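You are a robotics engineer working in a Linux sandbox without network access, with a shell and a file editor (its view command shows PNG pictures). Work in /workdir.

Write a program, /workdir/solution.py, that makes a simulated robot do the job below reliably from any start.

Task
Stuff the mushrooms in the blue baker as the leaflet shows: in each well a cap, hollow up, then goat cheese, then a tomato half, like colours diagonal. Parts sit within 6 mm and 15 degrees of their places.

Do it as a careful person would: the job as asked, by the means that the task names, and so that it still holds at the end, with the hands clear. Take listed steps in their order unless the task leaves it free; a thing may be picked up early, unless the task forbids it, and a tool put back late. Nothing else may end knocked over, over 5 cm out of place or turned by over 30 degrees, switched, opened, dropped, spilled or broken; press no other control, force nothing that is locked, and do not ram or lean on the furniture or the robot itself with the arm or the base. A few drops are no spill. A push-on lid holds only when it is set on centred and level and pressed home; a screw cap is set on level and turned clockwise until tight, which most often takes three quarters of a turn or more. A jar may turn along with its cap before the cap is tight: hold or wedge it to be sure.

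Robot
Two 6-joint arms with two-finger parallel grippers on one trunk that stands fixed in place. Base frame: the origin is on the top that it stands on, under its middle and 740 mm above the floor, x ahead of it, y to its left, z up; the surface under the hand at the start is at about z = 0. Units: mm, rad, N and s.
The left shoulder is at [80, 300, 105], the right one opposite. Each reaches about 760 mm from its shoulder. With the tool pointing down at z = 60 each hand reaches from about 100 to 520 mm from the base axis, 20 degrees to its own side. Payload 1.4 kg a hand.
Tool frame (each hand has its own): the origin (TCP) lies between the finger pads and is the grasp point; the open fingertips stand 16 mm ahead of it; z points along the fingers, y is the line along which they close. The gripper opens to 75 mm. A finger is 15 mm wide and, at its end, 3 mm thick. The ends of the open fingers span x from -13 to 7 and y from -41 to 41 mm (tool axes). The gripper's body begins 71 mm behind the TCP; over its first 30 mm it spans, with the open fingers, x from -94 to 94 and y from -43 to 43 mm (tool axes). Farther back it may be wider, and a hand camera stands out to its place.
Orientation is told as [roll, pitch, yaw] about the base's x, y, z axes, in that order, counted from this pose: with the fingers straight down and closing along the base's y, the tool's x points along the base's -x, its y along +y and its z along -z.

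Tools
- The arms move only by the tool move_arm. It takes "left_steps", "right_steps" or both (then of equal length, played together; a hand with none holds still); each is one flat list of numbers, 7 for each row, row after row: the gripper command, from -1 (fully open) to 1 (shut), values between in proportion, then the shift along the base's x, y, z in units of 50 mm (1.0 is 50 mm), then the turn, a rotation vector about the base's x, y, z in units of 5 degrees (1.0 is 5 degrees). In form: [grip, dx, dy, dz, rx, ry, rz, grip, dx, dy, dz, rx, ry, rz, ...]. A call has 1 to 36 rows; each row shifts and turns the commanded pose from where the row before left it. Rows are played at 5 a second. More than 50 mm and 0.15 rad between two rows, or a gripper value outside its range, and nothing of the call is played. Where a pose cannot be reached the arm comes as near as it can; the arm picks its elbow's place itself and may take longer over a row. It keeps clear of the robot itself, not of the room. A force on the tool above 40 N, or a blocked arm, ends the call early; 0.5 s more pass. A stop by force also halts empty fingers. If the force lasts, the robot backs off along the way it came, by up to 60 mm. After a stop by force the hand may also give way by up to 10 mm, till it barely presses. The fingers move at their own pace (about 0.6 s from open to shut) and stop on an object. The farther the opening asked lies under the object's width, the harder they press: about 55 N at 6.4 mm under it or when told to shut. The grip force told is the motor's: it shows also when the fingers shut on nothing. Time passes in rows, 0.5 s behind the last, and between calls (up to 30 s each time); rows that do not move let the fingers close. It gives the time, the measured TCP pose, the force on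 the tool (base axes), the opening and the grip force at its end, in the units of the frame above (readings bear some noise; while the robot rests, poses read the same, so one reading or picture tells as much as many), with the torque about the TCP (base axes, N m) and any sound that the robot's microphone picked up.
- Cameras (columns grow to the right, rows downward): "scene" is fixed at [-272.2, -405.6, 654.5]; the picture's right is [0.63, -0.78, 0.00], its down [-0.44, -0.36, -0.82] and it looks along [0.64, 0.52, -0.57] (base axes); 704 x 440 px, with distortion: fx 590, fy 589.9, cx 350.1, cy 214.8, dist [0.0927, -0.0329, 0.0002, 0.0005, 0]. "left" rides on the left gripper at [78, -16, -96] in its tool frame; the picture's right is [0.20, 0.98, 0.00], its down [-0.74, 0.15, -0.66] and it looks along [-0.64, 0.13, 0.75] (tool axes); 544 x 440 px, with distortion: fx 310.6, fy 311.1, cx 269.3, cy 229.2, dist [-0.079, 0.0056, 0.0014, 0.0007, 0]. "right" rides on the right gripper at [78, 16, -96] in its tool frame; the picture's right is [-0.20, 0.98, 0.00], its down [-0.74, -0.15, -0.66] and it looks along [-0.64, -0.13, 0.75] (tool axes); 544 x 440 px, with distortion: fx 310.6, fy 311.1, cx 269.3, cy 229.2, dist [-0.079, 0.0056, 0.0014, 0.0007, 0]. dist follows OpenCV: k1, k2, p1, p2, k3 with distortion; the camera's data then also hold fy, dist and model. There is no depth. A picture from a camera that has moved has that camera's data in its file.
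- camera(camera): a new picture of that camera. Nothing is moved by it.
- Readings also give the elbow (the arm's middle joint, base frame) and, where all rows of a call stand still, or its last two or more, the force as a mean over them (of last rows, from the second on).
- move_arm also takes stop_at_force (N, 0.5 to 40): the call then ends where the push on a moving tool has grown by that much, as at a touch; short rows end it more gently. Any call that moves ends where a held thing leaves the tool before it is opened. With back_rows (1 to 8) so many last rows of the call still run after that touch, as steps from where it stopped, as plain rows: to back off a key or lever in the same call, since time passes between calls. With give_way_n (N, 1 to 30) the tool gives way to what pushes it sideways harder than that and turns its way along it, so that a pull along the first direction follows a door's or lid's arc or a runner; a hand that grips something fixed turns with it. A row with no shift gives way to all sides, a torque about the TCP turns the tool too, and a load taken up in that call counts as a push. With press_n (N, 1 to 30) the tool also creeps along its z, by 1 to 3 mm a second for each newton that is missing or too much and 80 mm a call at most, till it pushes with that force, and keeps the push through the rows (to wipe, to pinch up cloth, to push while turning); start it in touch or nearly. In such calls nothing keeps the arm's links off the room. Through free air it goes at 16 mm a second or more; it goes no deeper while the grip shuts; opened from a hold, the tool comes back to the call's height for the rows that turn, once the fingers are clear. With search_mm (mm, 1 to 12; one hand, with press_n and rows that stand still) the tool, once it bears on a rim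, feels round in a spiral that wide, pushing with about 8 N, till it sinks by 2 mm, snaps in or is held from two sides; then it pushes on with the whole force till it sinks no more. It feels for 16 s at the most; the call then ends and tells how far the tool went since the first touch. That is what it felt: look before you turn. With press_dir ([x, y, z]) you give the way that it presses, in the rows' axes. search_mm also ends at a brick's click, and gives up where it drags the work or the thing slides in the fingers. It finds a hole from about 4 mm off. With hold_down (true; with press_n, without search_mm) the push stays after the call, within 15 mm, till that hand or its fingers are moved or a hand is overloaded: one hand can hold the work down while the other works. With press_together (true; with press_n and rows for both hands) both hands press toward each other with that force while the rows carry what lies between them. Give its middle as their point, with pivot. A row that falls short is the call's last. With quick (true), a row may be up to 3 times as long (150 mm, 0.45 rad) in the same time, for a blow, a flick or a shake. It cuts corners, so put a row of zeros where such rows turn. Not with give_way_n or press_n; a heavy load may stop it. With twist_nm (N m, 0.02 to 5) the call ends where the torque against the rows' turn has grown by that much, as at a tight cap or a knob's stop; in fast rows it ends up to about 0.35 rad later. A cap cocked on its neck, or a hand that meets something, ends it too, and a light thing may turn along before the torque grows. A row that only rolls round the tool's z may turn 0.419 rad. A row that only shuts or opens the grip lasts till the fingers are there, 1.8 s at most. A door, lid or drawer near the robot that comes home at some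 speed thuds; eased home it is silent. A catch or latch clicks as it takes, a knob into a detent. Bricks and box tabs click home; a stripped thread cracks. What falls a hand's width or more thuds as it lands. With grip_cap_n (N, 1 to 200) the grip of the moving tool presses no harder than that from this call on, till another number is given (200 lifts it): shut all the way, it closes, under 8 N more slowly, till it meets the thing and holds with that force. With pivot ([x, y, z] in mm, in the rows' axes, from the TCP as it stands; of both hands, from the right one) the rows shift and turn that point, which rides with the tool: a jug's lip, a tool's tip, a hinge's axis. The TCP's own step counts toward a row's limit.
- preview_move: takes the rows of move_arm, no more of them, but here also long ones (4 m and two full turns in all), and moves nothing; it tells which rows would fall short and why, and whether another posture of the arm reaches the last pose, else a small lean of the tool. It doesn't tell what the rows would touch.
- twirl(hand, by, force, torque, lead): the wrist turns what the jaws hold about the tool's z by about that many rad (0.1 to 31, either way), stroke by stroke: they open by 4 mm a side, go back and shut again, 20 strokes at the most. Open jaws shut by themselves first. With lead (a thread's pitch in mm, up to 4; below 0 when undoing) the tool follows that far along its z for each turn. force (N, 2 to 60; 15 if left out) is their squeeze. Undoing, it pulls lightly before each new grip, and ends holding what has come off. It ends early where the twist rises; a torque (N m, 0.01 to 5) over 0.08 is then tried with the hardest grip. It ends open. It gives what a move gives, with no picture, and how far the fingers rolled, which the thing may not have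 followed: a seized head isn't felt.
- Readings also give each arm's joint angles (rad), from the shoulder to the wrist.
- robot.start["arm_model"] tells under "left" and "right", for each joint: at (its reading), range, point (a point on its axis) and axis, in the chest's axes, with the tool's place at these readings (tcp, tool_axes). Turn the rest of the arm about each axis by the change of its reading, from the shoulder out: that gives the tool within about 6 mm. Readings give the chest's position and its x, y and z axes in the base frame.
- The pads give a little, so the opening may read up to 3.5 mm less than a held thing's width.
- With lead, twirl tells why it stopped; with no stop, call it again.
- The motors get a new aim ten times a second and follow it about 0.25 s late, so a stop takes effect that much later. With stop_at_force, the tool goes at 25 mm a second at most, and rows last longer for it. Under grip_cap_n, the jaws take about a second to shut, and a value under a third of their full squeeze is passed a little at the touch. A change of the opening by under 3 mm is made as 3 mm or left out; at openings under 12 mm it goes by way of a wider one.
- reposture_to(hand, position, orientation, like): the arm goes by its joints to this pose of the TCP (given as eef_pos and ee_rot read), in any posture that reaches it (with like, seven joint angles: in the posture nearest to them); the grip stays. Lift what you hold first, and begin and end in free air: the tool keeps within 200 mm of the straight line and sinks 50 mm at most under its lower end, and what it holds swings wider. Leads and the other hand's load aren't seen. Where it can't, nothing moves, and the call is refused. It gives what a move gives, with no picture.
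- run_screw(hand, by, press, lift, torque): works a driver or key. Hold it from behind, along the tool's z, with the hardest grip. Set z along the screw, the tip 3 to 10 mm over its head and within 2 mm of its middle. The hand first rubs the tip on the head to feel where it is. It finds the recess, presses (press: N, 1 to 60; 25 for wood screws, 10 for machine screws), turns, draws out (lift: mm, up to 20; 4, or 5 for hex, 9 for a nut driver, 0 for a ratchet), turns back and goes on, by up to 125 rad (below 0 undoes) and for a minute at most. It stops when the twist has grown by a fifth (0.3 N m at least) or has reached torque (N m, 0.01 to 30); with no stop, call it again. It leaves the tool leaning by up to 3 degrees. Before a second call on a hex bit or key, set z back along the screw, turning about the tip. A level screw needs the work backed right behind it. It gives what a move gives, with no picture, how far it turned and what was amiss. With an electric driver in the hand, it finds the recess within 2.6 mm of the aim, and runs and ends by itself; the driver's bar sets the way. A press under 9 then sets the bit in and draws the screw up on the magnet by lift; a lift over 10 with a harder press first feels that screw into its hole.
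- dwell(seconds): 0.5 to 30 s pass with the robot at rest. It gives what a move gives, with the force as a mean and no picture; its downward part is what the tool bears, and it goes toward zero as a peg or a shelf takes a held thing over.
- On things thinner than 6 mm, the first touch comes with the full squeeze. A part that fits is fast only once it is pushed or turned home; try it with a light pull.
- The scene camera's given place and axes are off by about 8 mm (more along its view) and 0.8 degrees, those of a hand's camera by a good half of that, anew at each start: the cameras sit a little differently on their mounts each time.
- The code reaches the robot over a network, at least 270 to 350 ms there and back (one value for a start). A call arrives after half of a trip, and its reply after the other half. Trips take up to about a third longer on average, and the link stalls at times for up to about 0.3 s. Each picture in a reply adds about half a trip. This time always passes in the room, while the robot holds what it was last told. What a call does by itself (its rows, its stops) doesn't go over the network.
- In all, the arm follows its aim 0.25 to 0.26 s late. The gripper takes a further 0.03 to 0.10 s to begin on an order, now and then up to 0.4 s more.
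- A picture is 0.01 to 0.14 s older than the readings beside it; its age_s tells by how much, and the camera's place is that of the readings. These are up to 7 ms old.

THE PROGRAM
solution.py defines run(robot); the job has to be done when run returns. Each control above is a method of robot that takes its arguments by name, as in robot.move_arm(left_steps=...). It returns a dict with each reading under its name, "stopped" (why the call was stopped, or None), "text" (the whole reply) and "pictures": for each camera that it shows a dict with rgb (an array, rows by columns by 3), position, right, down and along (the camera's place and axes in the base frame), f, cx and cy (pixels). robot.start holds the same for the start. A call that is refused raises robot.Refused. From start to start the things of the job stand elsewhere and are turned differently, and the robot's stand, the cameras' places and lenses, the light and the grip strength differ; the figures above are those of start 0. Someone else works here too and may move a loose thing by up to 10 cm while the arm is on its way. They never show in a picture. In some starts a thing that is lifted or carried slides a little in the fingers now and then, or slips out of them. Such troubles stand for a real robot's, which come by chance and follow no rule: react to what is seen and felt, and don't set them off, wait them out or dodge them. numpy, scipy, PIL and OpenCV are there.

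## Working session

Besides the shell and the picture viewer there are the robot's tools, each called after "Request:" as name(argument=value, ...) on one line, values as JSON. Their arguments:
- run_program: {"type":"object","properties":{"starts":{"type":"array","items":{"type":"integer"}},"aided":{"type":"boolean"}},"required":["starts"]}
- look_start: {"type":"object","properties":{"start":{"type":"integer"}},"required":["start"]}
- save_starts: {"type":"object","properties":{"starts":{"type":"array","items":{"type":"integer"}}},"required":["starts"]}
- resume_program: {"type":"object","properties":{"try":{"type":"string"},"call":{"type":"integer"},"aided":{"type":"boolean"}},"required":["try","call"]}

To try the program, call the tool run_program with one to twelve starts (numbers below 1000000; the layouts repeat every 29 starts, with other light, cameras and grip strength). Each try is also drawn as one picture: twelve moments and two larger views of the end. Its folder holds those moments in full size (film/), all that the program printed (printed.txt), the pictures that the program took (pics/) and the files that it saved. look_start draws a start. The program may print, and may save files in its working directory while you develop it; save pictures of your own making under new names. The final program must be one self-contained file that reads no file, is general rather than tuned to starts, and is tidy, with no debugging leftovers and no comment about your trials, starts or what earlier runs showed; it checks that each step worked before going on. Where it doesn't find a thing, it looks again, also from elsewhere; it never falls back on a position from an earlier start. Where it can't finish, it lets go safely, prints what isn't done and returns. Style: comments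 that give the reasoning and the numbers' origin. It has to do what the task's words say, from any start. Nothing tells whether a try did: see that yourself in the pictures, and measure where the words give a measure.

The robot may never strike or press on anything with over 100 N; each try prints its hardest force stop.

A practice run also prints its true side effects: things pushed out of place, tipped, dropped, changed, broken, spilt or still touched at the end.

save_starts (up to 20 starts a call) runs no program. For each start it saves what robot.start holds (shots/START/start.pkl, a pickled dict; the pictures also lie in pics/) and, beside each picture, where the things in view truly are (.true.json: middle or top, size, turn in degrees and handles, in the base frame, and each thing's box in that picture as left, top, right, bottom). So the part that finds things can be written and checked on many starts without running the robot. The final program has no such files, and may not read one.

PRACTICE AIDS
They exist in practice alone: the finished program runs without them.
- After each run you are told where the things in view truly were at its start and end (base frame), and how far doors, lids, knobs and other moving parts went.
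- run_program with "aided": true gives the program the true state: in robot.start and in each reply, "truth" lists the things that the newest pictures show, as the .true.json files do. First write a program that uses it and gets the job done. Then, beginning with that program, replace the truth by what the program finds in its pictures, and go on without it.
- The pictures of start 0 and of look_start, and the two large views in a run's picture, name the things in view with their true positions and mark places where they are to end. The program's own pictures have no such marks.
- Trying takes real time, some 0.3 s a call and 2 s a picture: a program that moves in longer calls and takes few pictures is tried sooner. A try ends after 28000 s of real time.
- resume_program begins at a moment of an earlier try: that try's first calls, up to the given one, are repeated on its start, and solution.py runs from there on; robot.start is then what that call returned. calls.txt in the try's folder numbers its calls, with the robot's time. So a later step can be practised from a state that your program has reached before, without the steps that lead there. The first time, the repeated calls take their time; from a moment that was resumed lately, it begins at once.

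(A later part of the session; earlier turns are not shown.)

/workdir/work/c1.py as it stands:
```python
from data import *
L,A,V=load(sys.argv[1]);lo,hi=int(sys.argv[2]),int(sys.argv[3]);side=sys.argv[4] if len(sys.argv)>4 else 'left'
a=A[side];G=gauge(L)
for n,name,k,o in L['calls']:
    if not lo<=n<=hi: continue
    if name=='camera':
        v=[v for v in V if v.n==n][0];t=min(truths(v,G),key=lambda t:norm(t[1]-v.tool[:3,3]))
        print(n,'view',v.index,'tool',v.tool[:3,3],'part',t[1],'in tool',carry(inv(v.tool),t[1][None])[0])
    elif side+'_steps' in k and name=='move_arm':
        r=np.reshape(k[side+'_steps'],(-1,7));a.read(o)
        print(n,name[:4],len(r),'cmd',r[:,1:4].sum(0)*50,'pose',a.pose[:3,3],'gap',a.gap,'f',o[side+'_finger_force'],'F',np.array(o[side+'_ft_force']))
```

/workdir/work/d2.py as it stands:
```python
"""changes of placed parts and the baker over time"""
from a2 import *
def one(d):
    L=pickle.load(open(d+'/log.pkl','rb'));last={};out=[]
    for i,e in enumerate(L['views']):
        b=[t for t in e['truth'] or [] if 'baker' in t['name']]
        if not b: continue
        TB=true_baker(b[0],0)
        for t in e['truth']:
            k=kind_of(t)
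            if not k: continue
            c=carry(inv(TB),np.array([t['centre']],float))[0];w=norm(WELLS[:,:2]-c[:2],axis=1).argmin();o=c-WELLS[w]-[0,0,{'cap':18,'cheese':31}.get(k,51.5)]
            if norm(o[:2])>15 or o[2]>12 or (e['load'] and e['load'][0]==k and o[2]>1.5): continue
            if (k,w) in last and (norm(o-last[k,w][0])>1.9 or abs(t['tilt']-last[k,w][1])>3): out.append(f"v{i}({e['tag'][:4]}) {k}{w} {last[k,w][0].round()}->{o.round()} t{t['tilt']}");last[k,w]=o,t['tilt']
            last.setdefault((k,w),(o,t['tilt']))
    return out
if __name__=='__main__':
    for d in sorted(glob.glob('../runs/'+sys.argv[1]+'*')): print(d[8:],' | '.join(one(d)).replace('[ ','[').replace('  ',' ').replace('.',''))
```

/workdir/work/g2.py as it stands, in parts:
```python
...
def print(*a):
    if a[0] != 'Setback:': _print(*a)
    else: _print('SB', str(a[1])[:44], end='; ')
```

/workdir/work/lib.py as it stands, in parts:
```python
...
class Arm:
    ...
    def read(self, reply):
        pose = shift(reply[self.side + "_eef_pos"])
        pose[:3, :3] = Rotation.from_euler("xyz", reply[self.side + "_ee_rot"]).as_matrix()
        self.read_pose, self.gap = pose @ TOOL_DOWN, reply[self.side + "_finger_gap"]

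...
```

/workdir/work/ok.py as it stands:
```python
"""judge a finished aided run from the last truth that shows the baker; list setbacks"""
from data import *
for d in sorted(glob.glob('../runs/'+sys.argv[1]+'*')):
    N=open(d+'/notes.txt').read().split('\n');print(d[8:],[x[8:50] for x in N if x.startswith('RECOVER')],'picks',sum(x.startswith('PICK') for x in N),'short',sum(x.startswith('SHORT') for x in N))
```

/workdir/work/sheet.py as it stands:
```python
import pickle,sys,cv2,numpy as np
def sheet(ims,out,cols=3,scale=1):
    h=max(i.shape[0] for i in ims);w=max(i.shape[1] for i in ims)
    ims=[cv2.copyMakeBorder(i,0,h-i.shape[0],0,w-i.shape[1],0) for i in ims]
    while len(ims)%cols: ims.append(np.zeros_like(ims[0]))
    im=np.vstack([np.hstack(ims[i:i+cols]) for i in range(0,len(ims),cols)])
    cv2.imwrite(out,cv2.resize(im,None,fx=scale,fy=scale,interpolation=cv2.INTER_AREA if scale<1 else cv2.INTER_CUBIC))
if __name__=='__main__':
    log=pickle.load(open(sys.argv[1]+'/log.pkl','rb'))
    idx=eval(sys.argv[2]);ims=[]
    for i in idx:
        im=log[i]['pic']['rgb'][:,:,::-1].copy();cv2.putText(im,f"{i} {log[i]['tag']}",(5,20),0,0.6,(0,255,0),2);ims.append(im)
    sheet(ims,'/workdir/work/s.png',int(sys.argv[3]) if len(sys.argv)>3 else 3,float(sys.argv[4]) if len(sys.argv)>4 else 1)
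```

```bash
cd /workdir; sed -n 271,530p src/70_job.py
```

```text
            part.doubts += 1
            table.loose = [each for each in table.loose if each.doubts < 2]
            raise Setback(f"the {part.kind} wasn't seen where it lay")
        table.loose = [each for each in table.loose if each is not part]
        return table.note([seen.level() if lean(seen.pose) < LEVEL else seen])[0]

    def examine(self, arm, part):
        """Look at a part from above. Gives it as seen, or None if it sits right in a well."""
        table = self.table
        view = self.look_at(arm, part.middle, (200, 250, 320), slant=22)       # so that a tilt shows
        for well in table.next_wells:
            place = table.place_of(well).within(table.baker)
            if part.kind == place.kind and part.overlaps(place):
                if self.accept(view, self.baker_in(view), well):
                    return None
        found = [each for each in self.take_in([view]) if each.kind == part.kind and each.overlaps(part)]
        return self.see_again(view, found[0] if found else part, FROM_AFAR)

    def accept(self, view, baker, well, leeway=1.0):
        """If the next part sits right in a well, count it as placed."""
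        table = self.table
        place, stack = table.place_of(well), table.stacks[well]

        def seated(guess, hiding=()):
            """A part near a guess, both in the baker's axes."""
            seen = refit_part(view, guess.within(baker), SEATED, guess.shape.surround, hiding)
            # Its edges alone might be those of the layer under it.
            tint, least = tints(view, guess.kind), 0.8 * LEAST_CONTRAST[guess.kind]
            if seen is not None and stands_out(view, seen, tint, view.clear(hiding)) > least:
                return seen.within(inv(baker))
            return None

        part = seated(place)
        if part is None or lean(part.pose) > ALLOWED_LEAN * leeway:
            return False
        if stack:       # the cap still shows all round, and may have been nudged
            cap = seated(stack[0], [each.within(baker).hull for each in stack[1:] + [part]])
            stack[0] = stack[0].under(cap or stack[0])
        part = place.under(part)
        miss = max(apart(part.pose, each.pose) for each in [place] + stack[-1:])
        if miss > ALLOWED_MISS * leeway or not table.is_sound(well):
            return False
        table.loose = [each for each in table.loose
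                       if not (each.kind == part.kind and each.overlaps(part.within(baker)))]
        stack.append(part)
        return True

    def pick(self, arm, part, onward):
        """Take a part up, unless it turns out to sit right in its well already."""
        part = self.examine(arm, part)
        if part is None:
            return
        arm.opening = part.shape.opening(PICK_PLAY)
        # A second choice is made from close by, where the part's tilt shows best.
        for stay in (0.3, 4.0):
            tools, cost = self.grasps(arm, part, onward)
            hovers = tools @ shift([0, 0, -HOVER])
            cost += stay * abs(arm.joints_for(hovers) - arm.joints).max(1)
            cost += self.whim(len(cost)) * (stay < 1)
            grasp = tools[self.go_to_best(arm, hovers, cost, tools)]
            before, part = part, self.see_again(arm.look(), part, CLOSE_BY)
            grasp = shift(part.middle - before.middle) @ grasp
            if lean(inv(before.pose) @ part.pose) < 5:
                break
        arm.slide(grasp @ shift([0, 0, -12]), stride=10.0)
        arm.slide(grasp @ shift([0, 0, -1.5]), stride=4.0)
        before, part = part, self.see_again(arm.look(), part, AT_HAND)
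        grasp = shift(part.middle - before.middle) @ grasp
        if norm(arm.settle(grasp)) > 5:
            raise Setback(f"the fingers don't get round the {part.kind}")
        # So gentle a grip stalls if the fingertips drag on the ground; they are then raised a little.
        for _ in range(3):
            arm.shut(part.shape.force)
            if arm.gap < 2 * part.shape.radius + 1.5:
                break
            arm.slide(shift([0, 0, 2]) @ arm.pose)
        held = part.within(inv(arm.pose))
        arm.load = held.within(shift([0, -held.middle[1], 0]))      # the fingers centre it
        self.table.loose.remove(part)
        self.check_grip(arm)
        self.withdraw(arm)
        self.check_grip(arm)

    def check_grip(self, arm):
        # Pads and part both give, by up to 7 mm together; empty fingers shut all the way.
        if not -10 < arm.gap - 2 * arm.load.shape.radius < 3:
            raise Setback(f"the {arm.load.kind} isn't in the fingers")

    def look_at_load(self, arm):
        """A view from the carrying hand, which also tells how the part sits in the fingers by now."""
        self.check_grip(arm)
        view = arm.look()
        seen = refit_part(view, arm.load.within(view.tool), HELD)
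        if seen is not None:
            arm.load = seen.within(inv(view.tool))
        return view

    def aim(self, view, goal, well):
        """Where the carried part's foot is to go, as this view has it."""
        if well is None:
            return goal.foot
        place, stack = self.table.place_of(well).foot, self.table.stacks[well]
        if stack:       # it has to be near its proper place, and also sit well on what is under it
            place[:2] = (place[:2] + stack[-1].foot[:2]) / 2
        return carry(self.baker_in(view), place[None])[0]

    def carry_over(self, arm):
        """Take the load over a well or, if this hand can't as it holds it, over a free spot."""
        self.park(self.other(arm))
        for stay in (0.3, 4.0, 4.0):
            goals, hovers, costs = [], [], []
            for goal, well in self.goals(arm.load):
                tools, cost = self.put_downs(arm, inv(arm.load.pose)[None], goal, well, YAWS)
                goals += [(goal, well)] * cost.size
                hovers += list(shift([0, 0, max(25, CRUISE - goal.foot[2])]) @ tools[0])
                costs += list(cost[0])
            if not goals:
                raise Setback(f"there is no room for the {arm.load.kind}")
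            change = abs(arm.joints_for(np.array(hovers)) - arm.joints).max(1)
            best = self.go_to_best(arm, hovers, costs + stay * change + self.whim(len(costs)))
            before, view = arm.load, self.look_at_load(arm)
            if lean(inv(before.pose) @ arm.load.pose) < 6:      # else it has turned in the fingers
                break
        return view, *goals[best]

    def deliver(self, arm):
        """Put the carried part down and, if that is in a well, check how it sits."""
        view, goal, well = self.carry_over(arm)
        place = self.aim(view, goal, well)

        def over(height):
            """The tool's pose with the part this far over its place; the fingertips stay clear."""
            foot = arm.load.within(arm.pose).foot
            tips = carry(arm.pose, FINGERTIPS * [1, arm.gap / 2, 1])[:, 2].min()
            needed = (0 if well is None else goal.shape.surround) + 2.5 - (tips - foot[2])
            return shift(place + [0, 0, height + max(needed, 0)] - foot) @ arm.pose

        # It is centred first above the rim that it sinks into, then just over its seat. The
        # joints' play swallows a part of each small step, so each is checked in a picture.
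        high = goal.shape.surround + 6
        arm.slide(over(high + 3), stride=8.0)
        arm.settle(over(high))
        place = self.aim(self.look_at_load(arm), goal, well)
        arm.settle(over(high))
        arm.slide(over(5), stride=8.0)
        for _ in range(3):
            arm.settle(over(2.5))
            place = self.aim(self.look_at_load(arm), goal, well)
            if well is None or apart(over(0), arm.pose) < 1.2:
                break
        arm.slide(over(0), stride=2.0)
        self.release(arm)
        part = self.table.note([Part(goal.kind, shift(place))])[0]
        self.in_a_row += 1
        if well is None:
            self.detours += 1
        elif self.examine(arm, part) is None:
            self.in_a_row = self.detours = 0
        else:
            raise Setback(f"the {part.kind} sits askew")

    def release(self, arm):
        part, arm.load = arm.load.within(arm.pose), None
        self.table.note([part])
        arm.set_opening(part.shape.opening(RELEASE_PLAY))
        self.withdraw(arm)

    # ---- the whole job

    def inspect(self):
        """Look over the top of each stack; what is amiss counts as loose again."""
        table, arm = self.table, self.arms[0]
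        view = self.look_at(arm, table.baker[:3, 3], (260, 320))
        baker = self.baker_in(view)
        self.take_in([view])
        for well, stack in enumerate(table.stacks):
            if stack and not any(map(stack[-1].within(baker).overlaps, table.loose)):
                table.loose.append(stack.pop().within(baker))
                # It has passed once, from closer by, so only a clear change counts.
                self.accept(view, baker, well, leeway=1.25)
        self.unchecked = False

    def recover(self, setback):
        print("Setback:", setback)
        self.setbacks, self.in_a_row, self.unchecked = self.setbacks + 1, self.in_a_row + 1, True
        for arm in self.arms:
            if arm.load is not None:
                arm.read(self.robot.dwell(seconds=1))       # for fingers that lost it to close
                try:
                    self.check_grip(arm)
                except Setback:
                    # It lies somewhere below, and is looked for there.
                    below = arm.load.within(arm.pose).foot
                    below[2] = self.table.heights()[cells(below)]
                    self.table.loose.append(Part(arm.load.kind, shift(below)))
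                    arm.set_opening(arm.load.shape.opening(PICK_PLAY))
                    arm.load = None
            self.withdraw(arm)

    def persist(self, step):
        """Repeat a step until it says that it is done; False if the setbacks get too many."""
        trouble = None
        while self.setbacks < MOST_SETBACKS and self.in_a_row < MOST_IN_A_ROW:
            try:
                if trouble is not None:
                    trouble, setback = None, trouble
                    self.recover(setback)
                if step():
                    return True
            except (Setback, self.robot.Refused) as setback:
                trouble = setback
        return False

    def work(self):
        """One step of the job. True once all wells are full and have been checked."""
        carrying, layer = [arm for arm in self.arms if arm.load], self.table.layer
        if carrying:
            self.deliver(carrying[0])
            self.unchecked |= not all(map(self.table.is_sound, range(len(WELLS))))
        elif self.unchecked:
            self.inspect()
        elif layer < LAYERS:
            self.pick(*self.choose())
        else:
            return True
        self.unchecked |= self.table.layer > layer
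        return False

    def stand_back(self):
        """Empty the hands and draw them in. If a part can't be put anywhere else, it is set down below."""
        for arm in self.arms:
            if arm.load is not None and self.setbacks < 3:
                self.deliver(arm)
            if arm.load is not None:
                foot = arm.load.within(arm.pose).foot
                arm.slide(shift([0, 0, self.table.heights()[cells(foot)] + 2 - foot[2]]) @ arm.pose, stride=5.0)
                self.release(arm)
            arm.opening = FULL_OPENING
            self.park(arm)
        return True


def run(robot):
    job = Job(robot)
    done = job.persist(job.get_bearings) and job.persist(job.work)
    job.setbacks = job.in_a_row = 0
    job.persist(job.stand_back)
    if done:
        print("All four mushrooms are stuffed.")
    else:
        print("Not done. Layers in the four wells:", [len(stack) for stack in job.table.stacks])
```

```bash
cd /workdir/work; python3 ok.py 022; python3 d1.py 022 | tail -30; python3 d2.py 022 | tail -20; cat n.sh; cat g2.py
```

```text
022_start46 ["271 the cheese wasn't seen where it lay", '293 stopped in row 4 (left hand): the held'] picks 14 short 1
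022_start51 ["319 the cheese wasn't seen where it lay", "395 the yellow wasn't seen where it lay", "399 the yellow wasn't seen where it lay"] picks 17 short 0
022_start56 [] picks 13 short 0
022_start58 ["406 the fingers don't get round the yellow"] picks 15 short 0
022_start59 ["50 the cap wasn't seen where it lay", "153 the cap wasn't seen where it lay", "234 the cheese wasn't seen where it lay", '272 stopped in row 1 (right hand): the hel'] picks 17 short 0
022_start60 [] picks 13 short 0
 89 chee sl20 gap32 fit-err [-0.8 -0.8 0.8] lean 4/0 held [0.6 0.7 8. ] after [0.6 0.7 0. ] t0
 97 red sl21 gap25 fit-err [1.3 0.8 -2.5] lean 3/0 held [-1.7 -1.9 4.5] after [-1.7 -1.9 0.5] t0
104 yell sl21 gap24 fit-err [1.  0.4 -2.5] lean 2/1 held [-1.6 -0.6 4.5] after [-1.6 -0.6 0.5] t0
115 yell sl21 gap25 fit-err [-0.1 -0.4 -1.9] lean 4/1 held [0.4 0.8 4.5] after [0.4 0.8 0.5] t0
122 red sl21 gap26 fit-err [0.8 -0.6 -1.7] lean 4/1 held [0.2 0.2 4.5] after [0. -0.8 0.5] t0
022_start59
 29 cap sl29 gap55 fit-err [0.4 0.1 -0.9] lean 2/1 held [-1.2 0.6 4.9] after [-1.2 0.6 -0.1] t0
 38 cap sl29 gap56 fit-err [-0.9 -0.6 1.7] lean 2/0 held [0.2 1. 3.9] after [0.2 1. -0.1] t0
 45 cap sl29 gap56 fit-err [-0.2 -0.5 0.2] lean 2/2 held [-0.3 0.9 4.9] after [-1.2 0.5 -0.1] t0
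 55 cap sl28 gap55 fit-err [-0.5 0.8 -1. ] lean 3/4 held [0.2 -1.2 4.9] after [1.  0. -0.1] t0
 63 chee sl20 gap32 fit-err [-0.2 0.9 0.3] lean 6/4 held [0.1 -2.  5. ] after [1. -0.8 0. ] t0
 85 chee sl12 gap32 fit-err [-0.2 0.5 -1.2] lean 4/1 held [-0.2 -1.1 3. ] after [-0.9 1.  0. ] t0
 98 chee sl28 gap32 fit-err [0.9 -0.1 -2.2] lean 1/1 held [-1.2 0.2 8. ] after [-1.2 0.2 0. ] t0
108 yell sl23 gap26 fit-err [2.1 0.6 -1.8] lean 1/3 held [-2. -2.3 5.5] after [-2.6 -1.5 0.5] t0
115 red sl21 gap26 fit-err [-0.2 0.4 -1.5] lean 3/1 held [0.4 -0.7 5.5] after [0.1 -2.1 0.5] t0
123 yell sl15 gap25 fit-err [0.8 0.6 -3.2] lean 4/1 held [-2.2 -0.2 6.5] after [-2.2 -0.2 0.5] t0
130 red sl21 gap25 fit-err [0.1 0.4 -1.5] lean 3/1 held [-0.8 0.1 5.5] after [-0.8 0.1 0.5] t0
022_start60
 28 cap sl29 gap54 fit-err [0.4 -0.6 1.1] lean 1/1 held [-0.7 1.1 2.9] after [-0.3 0.2 -0.1] t0
 35 cap sl29 gap55 fit-err [0.7 -0.7 0.3] lean 2/2 held [-1.3 0.6 8.9] after [-0.7 -0.2 -0.1] t0
 44 cap sl22 gap56 fit-err [-0.5 -0.3 1.1] lean 1/2 held [0.1 0.4 5.9] after [0.1 0.4 -0.1] t0
 51 cap sl29 gap56 fit-err [-0.2 -0.5 1.1] lean 1/1 held [1. 1.4 6.9] after [1. -1.4 -0.1] t0
 60 chee sl21 gap32 fit-err [-0.7 0.4 1.2] lean 4/1 held [-0.2 -0.8 4. ] after [1.8 0.4 0. ] t0
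 69 chee sl25 gap32 fit-err [-0.8 -0.8 1.3] lean 4/4 held [-1.8 -1.2 5. ] after [-0.5 -0.6 0. ] t0
 78 chee sl24 gap35 fit-err [0.2 0.8 -0.2] lean 4/3 held [-0.9 -0.9 11. ] after [0.3 -2.8 0. ] t0
 91 chee sl28 gap32 fit-err [-0.4 -0.4 -0.3] lean 5/2 held [-0.7 0.3 9. ] after [-0.7 -0.7 0. ] t0
 99 red sl30 gap25 fit-err [0.1 -0.3 0.4] lean 1/1 held [-0.2 -0.3 6.5] after [-0.2 -0.3 0.5] t0
107 yell sl22 gap26 fit-err [1. -0.3 -0.7] lean 3/1 held [-1. -1.  3.5] after [-1. -1.  0.5] t0
115 yell sl22 gap26 fit-err [0.3 -0.4 -1.5] lean 2/2 held [-0.7 1.7 4.5] after [-1.7 0.7 0.5] t0
123 red sl22 gap25 fit-err [0.2 -0.6 -1.6] lean 2/2 held [-1.7 1.2 5.5] after [-1.7 -0.8 0.5] t0
022_start46 
022_start51 
022_start56 
022_start58 
022_start59 
022_start60 
#!/bin/bash
# compact notes: n.sh RUN [context-before] -> lines before each RECOVER
grep -B${2:-5} -E "^RECOVER|^SHORT" /workdir/runs/$1/notes.txt | grep -v "^LOOSE" | sed 's/^  fit //; s/  */ /g; s/\[ /[/g; s/ gap / g/; s/ lean / l/; s/ z / z/' | cut -c1-110 | tr '\n' '|' | sed 's/|--|/\n/g; s/|\(RECOVER[^|]*\)|/|\1\n/g'; echo
def _tagged(cls, name):
    f = getattr(cls, name)
    def g(self, *a, **k):
        old = TAG[0]; TAG[0] = name if name not in ('get_bearings',) else 'survey'
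        if name in ('pick',): note('PICK', self.robot.n, a[0].side, a[1].kind, a[1].middle, 'lean', round(float(lean(a[1].pose))))
        if name in ('deliver',): note('DELIVER', self.robot.n, a[0].side)
        if name == 'recover': note('RECOVER', self.robot.n, str(a[0])[:200])
        try:
            out = f(self, *a, **k)
            if name == 'accept': note('ACCEPT', self.robot.n, out, 'well', a[2], self.table.stacks[a[2]][-1].pose[:3, 3] - WELLS[a[2]] if out else '')
            if name == 'get_bearings': LOG['baker'] = self.table.baker; LOG['error'] = {a.side: a.error for a in self.arms}; note('LOOSE', [(p.kind, p.middle.round().tolist()) for p in self.table.loose])
            return out
        finally: TAG[0] = old
    setattr(cls, name, g)
for _n in ('get_bearings', 'pick', 'deliver', 'accept', 'examine', 'inspect', 'recover', 'search', 'find_baker_anew'): _tagged(Job, _n)
_refit = refit_part
def refit_part(view, guess, spread, above=0, hiding=()):
    p = _refit(view, guess, spread, above, hiding)
    LOG['views'][view.index].setdefault('fits', []).append((guess.kind, guess.pose.copy(), None if p is None else p.pose.copy()))
    note('  fit v%d' % view.index, guess.kind, None if p is None else '%s lean %.0f z %.1f' % (p.middle - guess.middle, lean(p.pose), p.foot[2]), 'gap', view.gap)
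    return p
_run = run
run = logged(_run)

_print = print
def print(*a):
    if a[0] != 'Setback:': _print(*a)
    else: _print('SB', str(a[1])[:44], end='; ')
```

```bash
cd /workdir/work; for r in 022_start46 022_start58 022_start59 022_start51; do echo == $r; ./n.sh $r 6; done; cat build.py; cat devlog.py
```

```text
== 022_start46
v69 cheese [0.1 -0.1 0.3] l4 z30.2 g32.5|v70 cheese [0.6 0.5 -0.1] l1 z20.4 g75.0|v70 cap [-0.1 -0.1 -0. ] l2 z5.4 g75.0|ACCEPT 268 True well 2 [0.6 0.5 21. ]|PICK 268 right cheese [499.4 -26.3 10. ] l1|v71 cheese None g75.0|RECOVER 271 the cheese wasn't seen where it lay
PICK 274 left cheese [507.1 -28.1 7.8] l46
v73 cheese [-1.5 1.7 -1.1] l25 z-1.7 g75.0|v74 cheese [-2.9 1. -2.7] l1 z2.6 g45.0|v75 cheese [1.5 -1. -0.4] l5 z-1.8 g46.9|v76 cheese [0.7 1.3 -0.4] l1 z-0.6 g46.9|STOPPED 293 move_arm stopped in row 4 (left hand): the held thing left the tool; the commanded pose is now the|RECOVER 293 stopped in row 4 (left hand): the held thing left the tool; the commanded pose is now the measured
SHORT 297 nt 4 at its end (1 is at the shoulder); short by 9.0 mm and 0.0 rad)|
== 022_start58
v105 cap [0.1 0.1 0. ] l4 z4.0 g74.9|ACCEPT 397 True well 2 [1.1 1.7 41. ]|PICK 397 left yellow [194.5 -105.2 12.5] l3|v106 yellow [0. -0.1 0.1] l2 z0.0 g74.9|v107 yellow [-0.4 3. 1.6] l1 z1.3 g53.8|v108 yellow [-0.5 -0.5 1.5] l0 z1.5 g38.9|RECOVER 406 the fingers don't get round the yellow

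== 022_start59
PICK 44 left cap [378.6 281.3 22.5] l3|v21 cap [-0.1 -0.1 -0.4] l2 z11.5 g75.0|v22 cap None g75.0|RECOVER 50 the cap wasn't seen where it lay
v44 cap [0.2 0.2 -0.4] l3 z25.2 g56.2
v45 cap [-0.1 0.2 -0.3] l2 z11.5 g56.2|v46 cap [-1. -1.3 -0.1] l1 z6.0 g75.0|ACCEPT 151 True well 0 [-1.1 -1.3 6. ]|PICK 151 left cap [377.4 280.5 24.3] l0|v47 cap None g75.0|RECOVER 153 the cap wasn't seen where it lay
ACCEPT 222 True well 1 [-0.3 0.6 21. ]
PICK 222 right cheese [239.2 -200.5 10.7] l13|v65 cheese [-0.3 0.1 0.3] l16 z0.3 g75.0|v66 cheese [0.2 -0.6 0. ] l12 z0.9 g47.0|v67 cheese [0.8 -0.1 -0.7] l7 z0.6 g47.0|v68 cheese None g47.0|RECOVER 234 the cheese wasn't seen where it lay
v72 cheese [0.4 -2.1 -2.4] l5 z0.8 g47.0
v73 cheese [1.2 0.5 -1.2] l1 z-1.3 g47.0|DELIVER 256 right|v74 cheese [-1.1 -0.2 -0.4] l5 z48.1 g33.6|v75 cheese [0. 0.1 -0. ] l5 z39.2 g33.6|STOPPED 272 move_arm stopped in row 1 (right hand): the held thing left the tool; the commanded pose is now th|RECOVER 272 stopped in row 1 (right hand): the held thing left the tool; the commanded pose is now the measure

== 022_start51
v79 cap [-0.5 -0.1 -0. ] l2 z4.5 g75.0|ACCEPT 310 True well 0 [0.7 -1.1 21. ]|PICK 310 right cheese [396.8 -164.4 7.3] l5|v80 cheese [0.3 -0.7 -1.9] l20 z-3.5 g75.0|v81 cheese [-1.4 2. -1.1] l25 z-2.2 g47.0|v82 cheese None g47.0|RECOVER 319 the cheese wasn't seen where it lay
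ACCEPT 393 True well 2 [1.7 -0.1 21. ]
v98 cheese [2. 0.1 -0.1] l2 z20.9 g74.8|v98 cap [0.3 -0. -0.1] l1 z6.2 g74.8|ACCEPT 393 True well 3 [2. 0. 21.]|PICK 393 left yellow [153.8 120.8 10.7] l2|v99 yellow None g74.8|RECOVER 395 the yellow wasn't seen where it lay
ACCEPT 397 True well 2 [1.6 -0.2 21. ]
v100 cheese [1.2 -0.3 -0.2] l4 z21.0 g74.8|v100 cap [-0.5 0.3 0. ] l0 z7.2 g74.8|ACCEPT 397 True well 3 [1.2 -0.3 21. ]|PICK 397 left yellow [112.3 157.8 11.8] l1|v101 yellow None g74.8|RECOVER 399 the yellow wasn't seen where it lay

import sys,glob
src=''.join(open(f).read() for f in sorted(glob.glob('/workdir/src/*.py')))
open('/workdir/work/lib.py','w').write(src)
if len(sys.argv)>1:
    extra=''.join(open('/workdir/work/'+f+'.py').read() for f in sys.argv[1:] if f!='final')
    open('/workdir/solution.py','w').write(src.rstrip()+'\n'+extra)


# ======== development logging
import pickle as _pk, time as _time, traceback as _tb
np.set_printoptions(suppress=True, linewidth=200, precision=1)
LOG = dict(views=[], calls=[], notes=[]); TAG = ['']
def note(*a): LOG['notes'].append(' '.join(str(v) for v in a))
class _Robot:
    def __init__(s, r): s.r = r; s.start = r.start; s.Refused = r.Refused; s.n = 0; s.truth = r.start.get('truth')
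    def __getattr__(s, name):
        def call(**k):
            out = getattr(s.r, name)(**k); s.n += 1
            if out.get('truth'): s.truth = out['truth']
            LOG['calls'].append((s.n, name, k, {a: b for a, b in out.items() if a not in ('pictures', 'truth', 'text', 'chest axes', 'chest position')}))
            if out.get('stopped'): note('STOPPED', s.n, name, out['stopped'])
            if 'short' in out.get('text', '') and name == 'move_arm': note('SHORT', s.n, out['text'][out['text'].find('short') - 40:][:200])
            return out
        return call
def _look(self):
    r = self.robot.camera(camera=self.side); p = r['pictures'][self.side]; self.read_pose = told_pose(p) @ inv(self.told_mount); v = View(self, p); v.truth = r.get('truth'); v.index = len(LOG['views'])
    LOG['views'].append(dict(tag=TAG[0], n=self.robot.n, side=self.side, pic={**p, 'rgb': cv2.imencode('.png', p['rgb'])[1]}, truth=v.truth, gap=self.gap, error=self.error.copy(), load=None if self.load is None else (self.load.kind, self.load.pose.copy())))
    return v
Arm.look = _look
def logged(body):
    def run(robot):
        LOG['start'] = {k: v for k, v in robot.start.items() if k != 'pictures'}
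        LOG['start']['pictures'] = {k: {**p, 'rgb': None} for k, p in robot.start['pictures'].items()}
        t = _time.process_time()
        try: body(_Robot(robot))
        except Exception: print(_tb.format_exc()[-1200:])
        print('cpu', round(_time.process_time() - t), 'views', len(LOG['views']))
        _pk.dump(LOG, open('log.pkl', 'wb')); open('notes.txt', 'w').write('\n'.join(LOG['notes']))
    return run
def kind_of(t):
    n = t['name']
    return 'cap' if n == 'mushroom cap' else 'cheese' if 'cheese' in n else n.split()[0] if 'tomato' in n else None
```

```bash
cd /workdir/work; python3 c1.py ../runs/022_start58 397 412 left | cut -c1-220; echo; python3 c1.py ../runs/022_start46 274 300 left | cut -c1-200; cat data.py; cat a3.py
```

```text
397 view 105 tool [298.9 171.9 227.1] part [314.  138.8  31. ] in tool [-108.5  -39.9  162.5]
398 move 6 cmd [-139.  -195.9  -36.2] pose [168.1 -19.3 195.1] gap 74.9 f 0.2 F [ 1.5  3.8 -3.4]
399 view 106 tool [167.6 -19.5 195. ] part [ 192.7 -102.1   11. ] in tool [-45.8   3.3 198. ]
401 move 4 cmd [   8.   -86.9 -132.8] pose [ 174.2 -106.4   67.5] gap 53.8 f 0.1 F [-0.3  3.1 -0.2]
402 view 107 tool [ 173.1 -106.    67.6] part [ 192.7 -102.1   11. ] in tool [ 4.2 -4.2 59.7]
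403 move 4 cmd [ 12.1   3.2 -34.3] pose [ 184.9 -104.4   36.8] gap 38.9 f 0.0 F [-0.1 -0.2  0.8]
404 move 4 cmd [  2.8   1.4 -13.8] pose [ 187.4 -103.4   27.1] gap 38.9 f 0.0 F [-1.6 -0.3  3.7]
405 view 108 tool [ 187.1 -103.    26.7] part [ 192.7 -102.1   11. ] in tool [ 1.3 -1.  16.6]
406 move 1 cmd [ 0.4 -0.6 -3.1] pose [ 187.7 -103.4   26.8] gap 38.9 f 0.2 F [-2.5  1.7  4.2]
407 move 4 cmd [ 0.  -0.1 15. ] pose [ 189.1 -101.9   33. ] gap 38.9 f 0.1 F [ 0.2  2.4 -0.5]
408 move 4 cmd [-9.4 -0.7 33.8] pose [ 182. -103.   62.] gap 38.9 f 0.0 F [ 0.7 -0.4 -0.9]
409 move 8 cmd [167.9 282.1  82.7] pose [339.3 169.4 145.1] gap 74.9 f 0.0 F [ 1.7 -2.1  0. ]
410 view 109 tool [338.5 169.5 144.7] part [397.  144.7  52. ] in tool [-0.8 57.9 96.3]
411 move 8 cmd [-200.3 -235.6  -12.2] pose [149.9 -56.9 132.7] gap 74.9 f 0.1 F [ 1.7  5.5 -2. ]
412 view 110 tool [149.7 -56.8 132.6] part [ 192.7 -102.1   11. ] in tool [-16.5   4.6 135.6]

274 view 72 tool [276.7 308.8 138.4] part [284.7 323.9  31. ] in tool [-42.9  38.5  92.2]
275 move 8 cmd [ 192.4 -244.    53.5] pose [466.4  57.4 192.3] gap 75.0 f 0.2 F [-8.   2.1 -2.8]
276 view 73 tool [465.9  57.1 192.3] part [439.9  83.   18. ] in tool [-96.1  92.7 117.9]
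278 move 28 cmd [  13.2  -73.1 -118.4] pose [475.6 -20.3  75.9] gap 45.0 f 0.1 F [-0.4 -0.5 -0.1]
279 view 74 tool [475.4 -21.1  75.7] part [499. -27.  10.] in tool [-3.1 -7.8 69.5]
281 move 5 cmd [ -7.9 -26.1  -4.9] pose [465.9 -46.4  72.3] gap 46.9 f 0.1 F [-3.9  7.3 -1.2]
282 view 75 tool [465.5 -47.   72.1] part [499. -27.  10.] in tool [-7.  -1.4 73. ]
283 move 5 cmd [ 21.   10.8 -37.4] pose [485.4 -35.5  32.2] gap 46.9 f 0.0 F [-7.1  9.3 -0.7]
284 move 3 cmd [ 6.9  2.6 -5.7] pose [492.4 -33.2  25.9] gap 46.9 f 0.1 F [-6.6  7.6 -0.7]
285 view 76 tool [492.1 -33.7  26. ] part [499. -27.  10.] in tool [-2.4 -2.4 18.3]
286 move 1 cmd [ 1.7  2.6 -0.6] pose [494.1 -30.4  22.3] gap 46.9 f 0.1 F [ 1.2 -2.4  0.5]
287 move 1 cmd [-0.3 -0.6  3.2] pose [493.7 -29.5  23.1] gap 46.9 f 0.1 F [ 4.6 -7.2 -0.4]
288 move 1 cmd [ 0.2 -1.5  2.4] pose [494.6 -30.8  28.7] gap 46.9 f 0.1 F [ 6.3 -8.3 -1.1]
289 move 1 cmd [-0.8 -0.2 -2.5] pose [493.3 -33.1  27.9] gap 46.9 f 0.0 F [ 6.4 -8.2 -0.6]
290 move 1 cmd [0.5 2.1 0. ] pose [494.2 -30.5  25.8] gap 46.9 f 0.1 F [ 3.1 -3.8 -1.4]
291 move 10 cmd [0. 0. 0.] pose [494.  -30.4  26. ] gap 32.5 f 2.2 F [0.1 0.3 0.2]
292 move 3 cmd [ 0. -0. 15.] pose [493.5 -29.6  37. ] gap 32.5 f 2.6 F [-4.3  5.9 -1.9]
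293 move 4 cmd [-17.8 -10.8  28.2] pose [476.2 -37.9  65.2] gap 12.9 f 0.2 F [-0.9  0.2 -1.1]
295 move 1 cmd [0. 0. 0.] pose [476.2 -38.9  63.3] gap 47.3 f 0.0 F [0.  0.4 0.3]
296 move 3 cmd [-0.5  0.7 14.7] pose [477.4 -39.   83.1] gap 47.3 f 0.0 F [ 2.6 -1.3 -0.9]
297 move 4 cmd [-22.7  -3.6  25.2] pose [458.  -39.6  90.9] gap 47.3 f 0.1 F [-2.9  3.6 -2.1]
299 move 9 cmd [-149.1  309.2   55.2] pose [315.3 268.3 156.4] gap 75.0 f 0.1 F [ 2.1 -1.5  2.4]
300 view 77 tool [315.3 268.1 156.6] part [284.8 239.9  31. ] in tool [-71.8 -14.3 110.2]
import sys,pickle,glob,time;sys.path.insert(0,'/workdir/work')
from lib import *
from sheet import sheet
np.set_printoptions(suppress=True,linewidth=220,precision=1)
def kind_of(t):
    n=t['name'];return 'cap' if n=='mushroom cap' else 'cheese' if 'cheese' in n else n.split()[0] if 'tomato' in n else None
class Rb: pass
import functools
@functools.lru_cache(26)
def _images(v):
    rgb=cv2.imdecode(v.png,1);soft=cv2.GaussianBlur(rgb.astype(np.float32),(0,0),.8);return rgb,soft,np.log(soft+8)
class LV(View):
    def __init__(s,a,p):
        View.__init__(s,a,{**p,'rgb':np.zeros((3,3,3),np.uint8)});s.png=p['rgb']
        for k in('rgb','soft','logs'): del s.__dict__[k]
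    def __getattr__(s,k):
        if k in('rgb','soft','logs'): return _images(s)[('rgb','soft','logs').index(k)]
        raise AttributeError(k)
def load(d):
    L=pickle.load(open(d+'/log.pkl','rb'));r=Rb();r.start=L['start'];A={s:Arm(r,s) for s in('left','right')};V=[]
    for i,e in enumerate(L['views']):
        a=A[e['side']];a.gap=e['gap'];a.read_pose=told_pose(e['pic'])@inv(a.told_mount);v=LV(a,e['pic']);v.tag=e['tag'];v.truth=e['truth'];v.index=i;v.n=e['n'];v.load=e['load'];V.append(v)
    for a in A.values():
        a.read(r.start);a.error=[e['error'] for e in L['views'] if e['side']==a.side][-1] if 'error' not in L else L['error'][a.side]
    return L,A,V
def label(im,t,y=18):
    im=np.ascontiguousarray(im);cv2.putText(im,t,(4,y),0,.5,(0,0,0),3);cv2.putText(im,t,(4,y),0,.5,(0,255,0),1);return im
def gauge(L):
    b=[t for t in L['start']['truth'] if 'baker' in t['name']][0];B=L['baker']
    return B@inv(shift([*b['centre'][:2],0])@turn(2,np.radians(b['yaw']+90)*.5+.5*np.arctan2(B[1,0],B[0,0])))
def truths(v,G):
    return [(kind_of(t),carry(G,np.array([t['centre']],float))[0],t) for t in v.truth if kind_of(t)]
def crop(v,p,mm,size=200,gamma=True):
    uv=v.project(p[None])[0];h=mm*310/((p-v.camera[:3,3])@v.camera[:3,2]);k=size/(2*h)
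    M=np.array([[k,0,size/2-k*uv[0]],[0,k,size/2-k*uv[1]]]);im=cv2.warpAffine(v.rgb,M,(size,size),flags=cv2.INTER_CUBIC)[:,:,::-1]
    if gamma: im=np.clip(im*(190/max(np.percentile(im[size//4:-size//4,size//4:-size//4],90),30)),0,255).astype(np.uint8)
    return np.ascontiguousarray(im),M
def target(v,G):
    T=truths(v,G);return min(T,key=lambda t:norm(t[1][:2]-v.tool[:2,3]) if v.tag=='hover' else norm(v.project(t[1][None])[0]-[269,126])) if T else None
def replay(d,n=None):
    """A job with the table as surveyed in a logged run, and the arms as after call n."""
    from fake import F
    L,A,V=load(d);r=F(0);r.start=L['start'];j=Job(r);j.arms=[A['left'],A['right']]
    last=[o for m,name,k,o in L['calls'] if 'left_eef_pos' in o and (n is None or m<=n)][-1];r.r=last
    for a in j.arms: a.robot=r;a.read(last)
    S=[v for v in V if v.tag=='survey'];j.table.baker=L['baker'];j.table.survey(S);j.take_in(S)
    return L,V,j
if __name__=='__main__':
    L,A,V=load(sys.argv[1]);sheet([label(V[i].rgb[:,:,::-1],f'{i} {V[i].tag}') for i in eval(sys.argv[2])],'/workdir/work/s.png',int(sys.argv[3]),float(sys.argv[4]))
from data import *
L,A,V=load(sys.argv[1]);ims=[]
for i in eval(sys.argv[2]):
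    v=V[i];e=L['views'][i]
    for kind,g,p in e.get('fits',[])[:1]:
        P=Part(kind,g if p is None else p);im,M=crop(v,P.middle,P.shape.radius*1.5,480)
        to=lambda q:np.int32((q@M[:,:2].T+M[:,2])*16)
        ed,sight=part_edges(v,P,2,v.clear())
        for a,b in zip(to(v.project(carry(P.pose,ed.points))),to(ed.pixels)):
            cv2.circle(im,tuple(a),24,(0,255,0),-1,16,4);cv2.circle(im,tuple(b),20,(0,0,255),-1,16,4)
        ims.append(label(im,f'{i} {v.tag} {kind} gap {v.gap} {"FAIL" if p is None else ""}'))
sheet(ims,'/workdir/work/s.png',int(sys.argv[3]) if len(sys.argv)>3 else 3,float(sys.argv[4]) if len(sys.argv)>4 else 1)
```

```bash
cd /workdir; cp -r src src_ctx6; python3 work/build.py devlog g2; awk 'length>100{n++} length>110{m++} END{print n,m}' work/lib.py; python3 -m pyflakes work/lib.py 2>&1 | head; python3 - <<'E'
import re,collections
s=open('/workdir/work/lib.py').read()
names=set(re.findall(r'^\s*(?:def|class) (\w+)',s,re.M))|set(re.findall(r'\b([A-Z][A-Z_]{2,})\b',s))|set(re.findall(r'self\.(\w+)',s))
for n in sorted(names):
    c=len(re.findall(r'\b'+n+r'\b',s))
    if c<2: print(n,c)
E
```

```text
45 5
python3.13: No module named pyflakes
BORDER_CONSTANT 1
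INTER_LINEAR 1
MORPH_ELLIPSE 1
TCP 1
run 1
```

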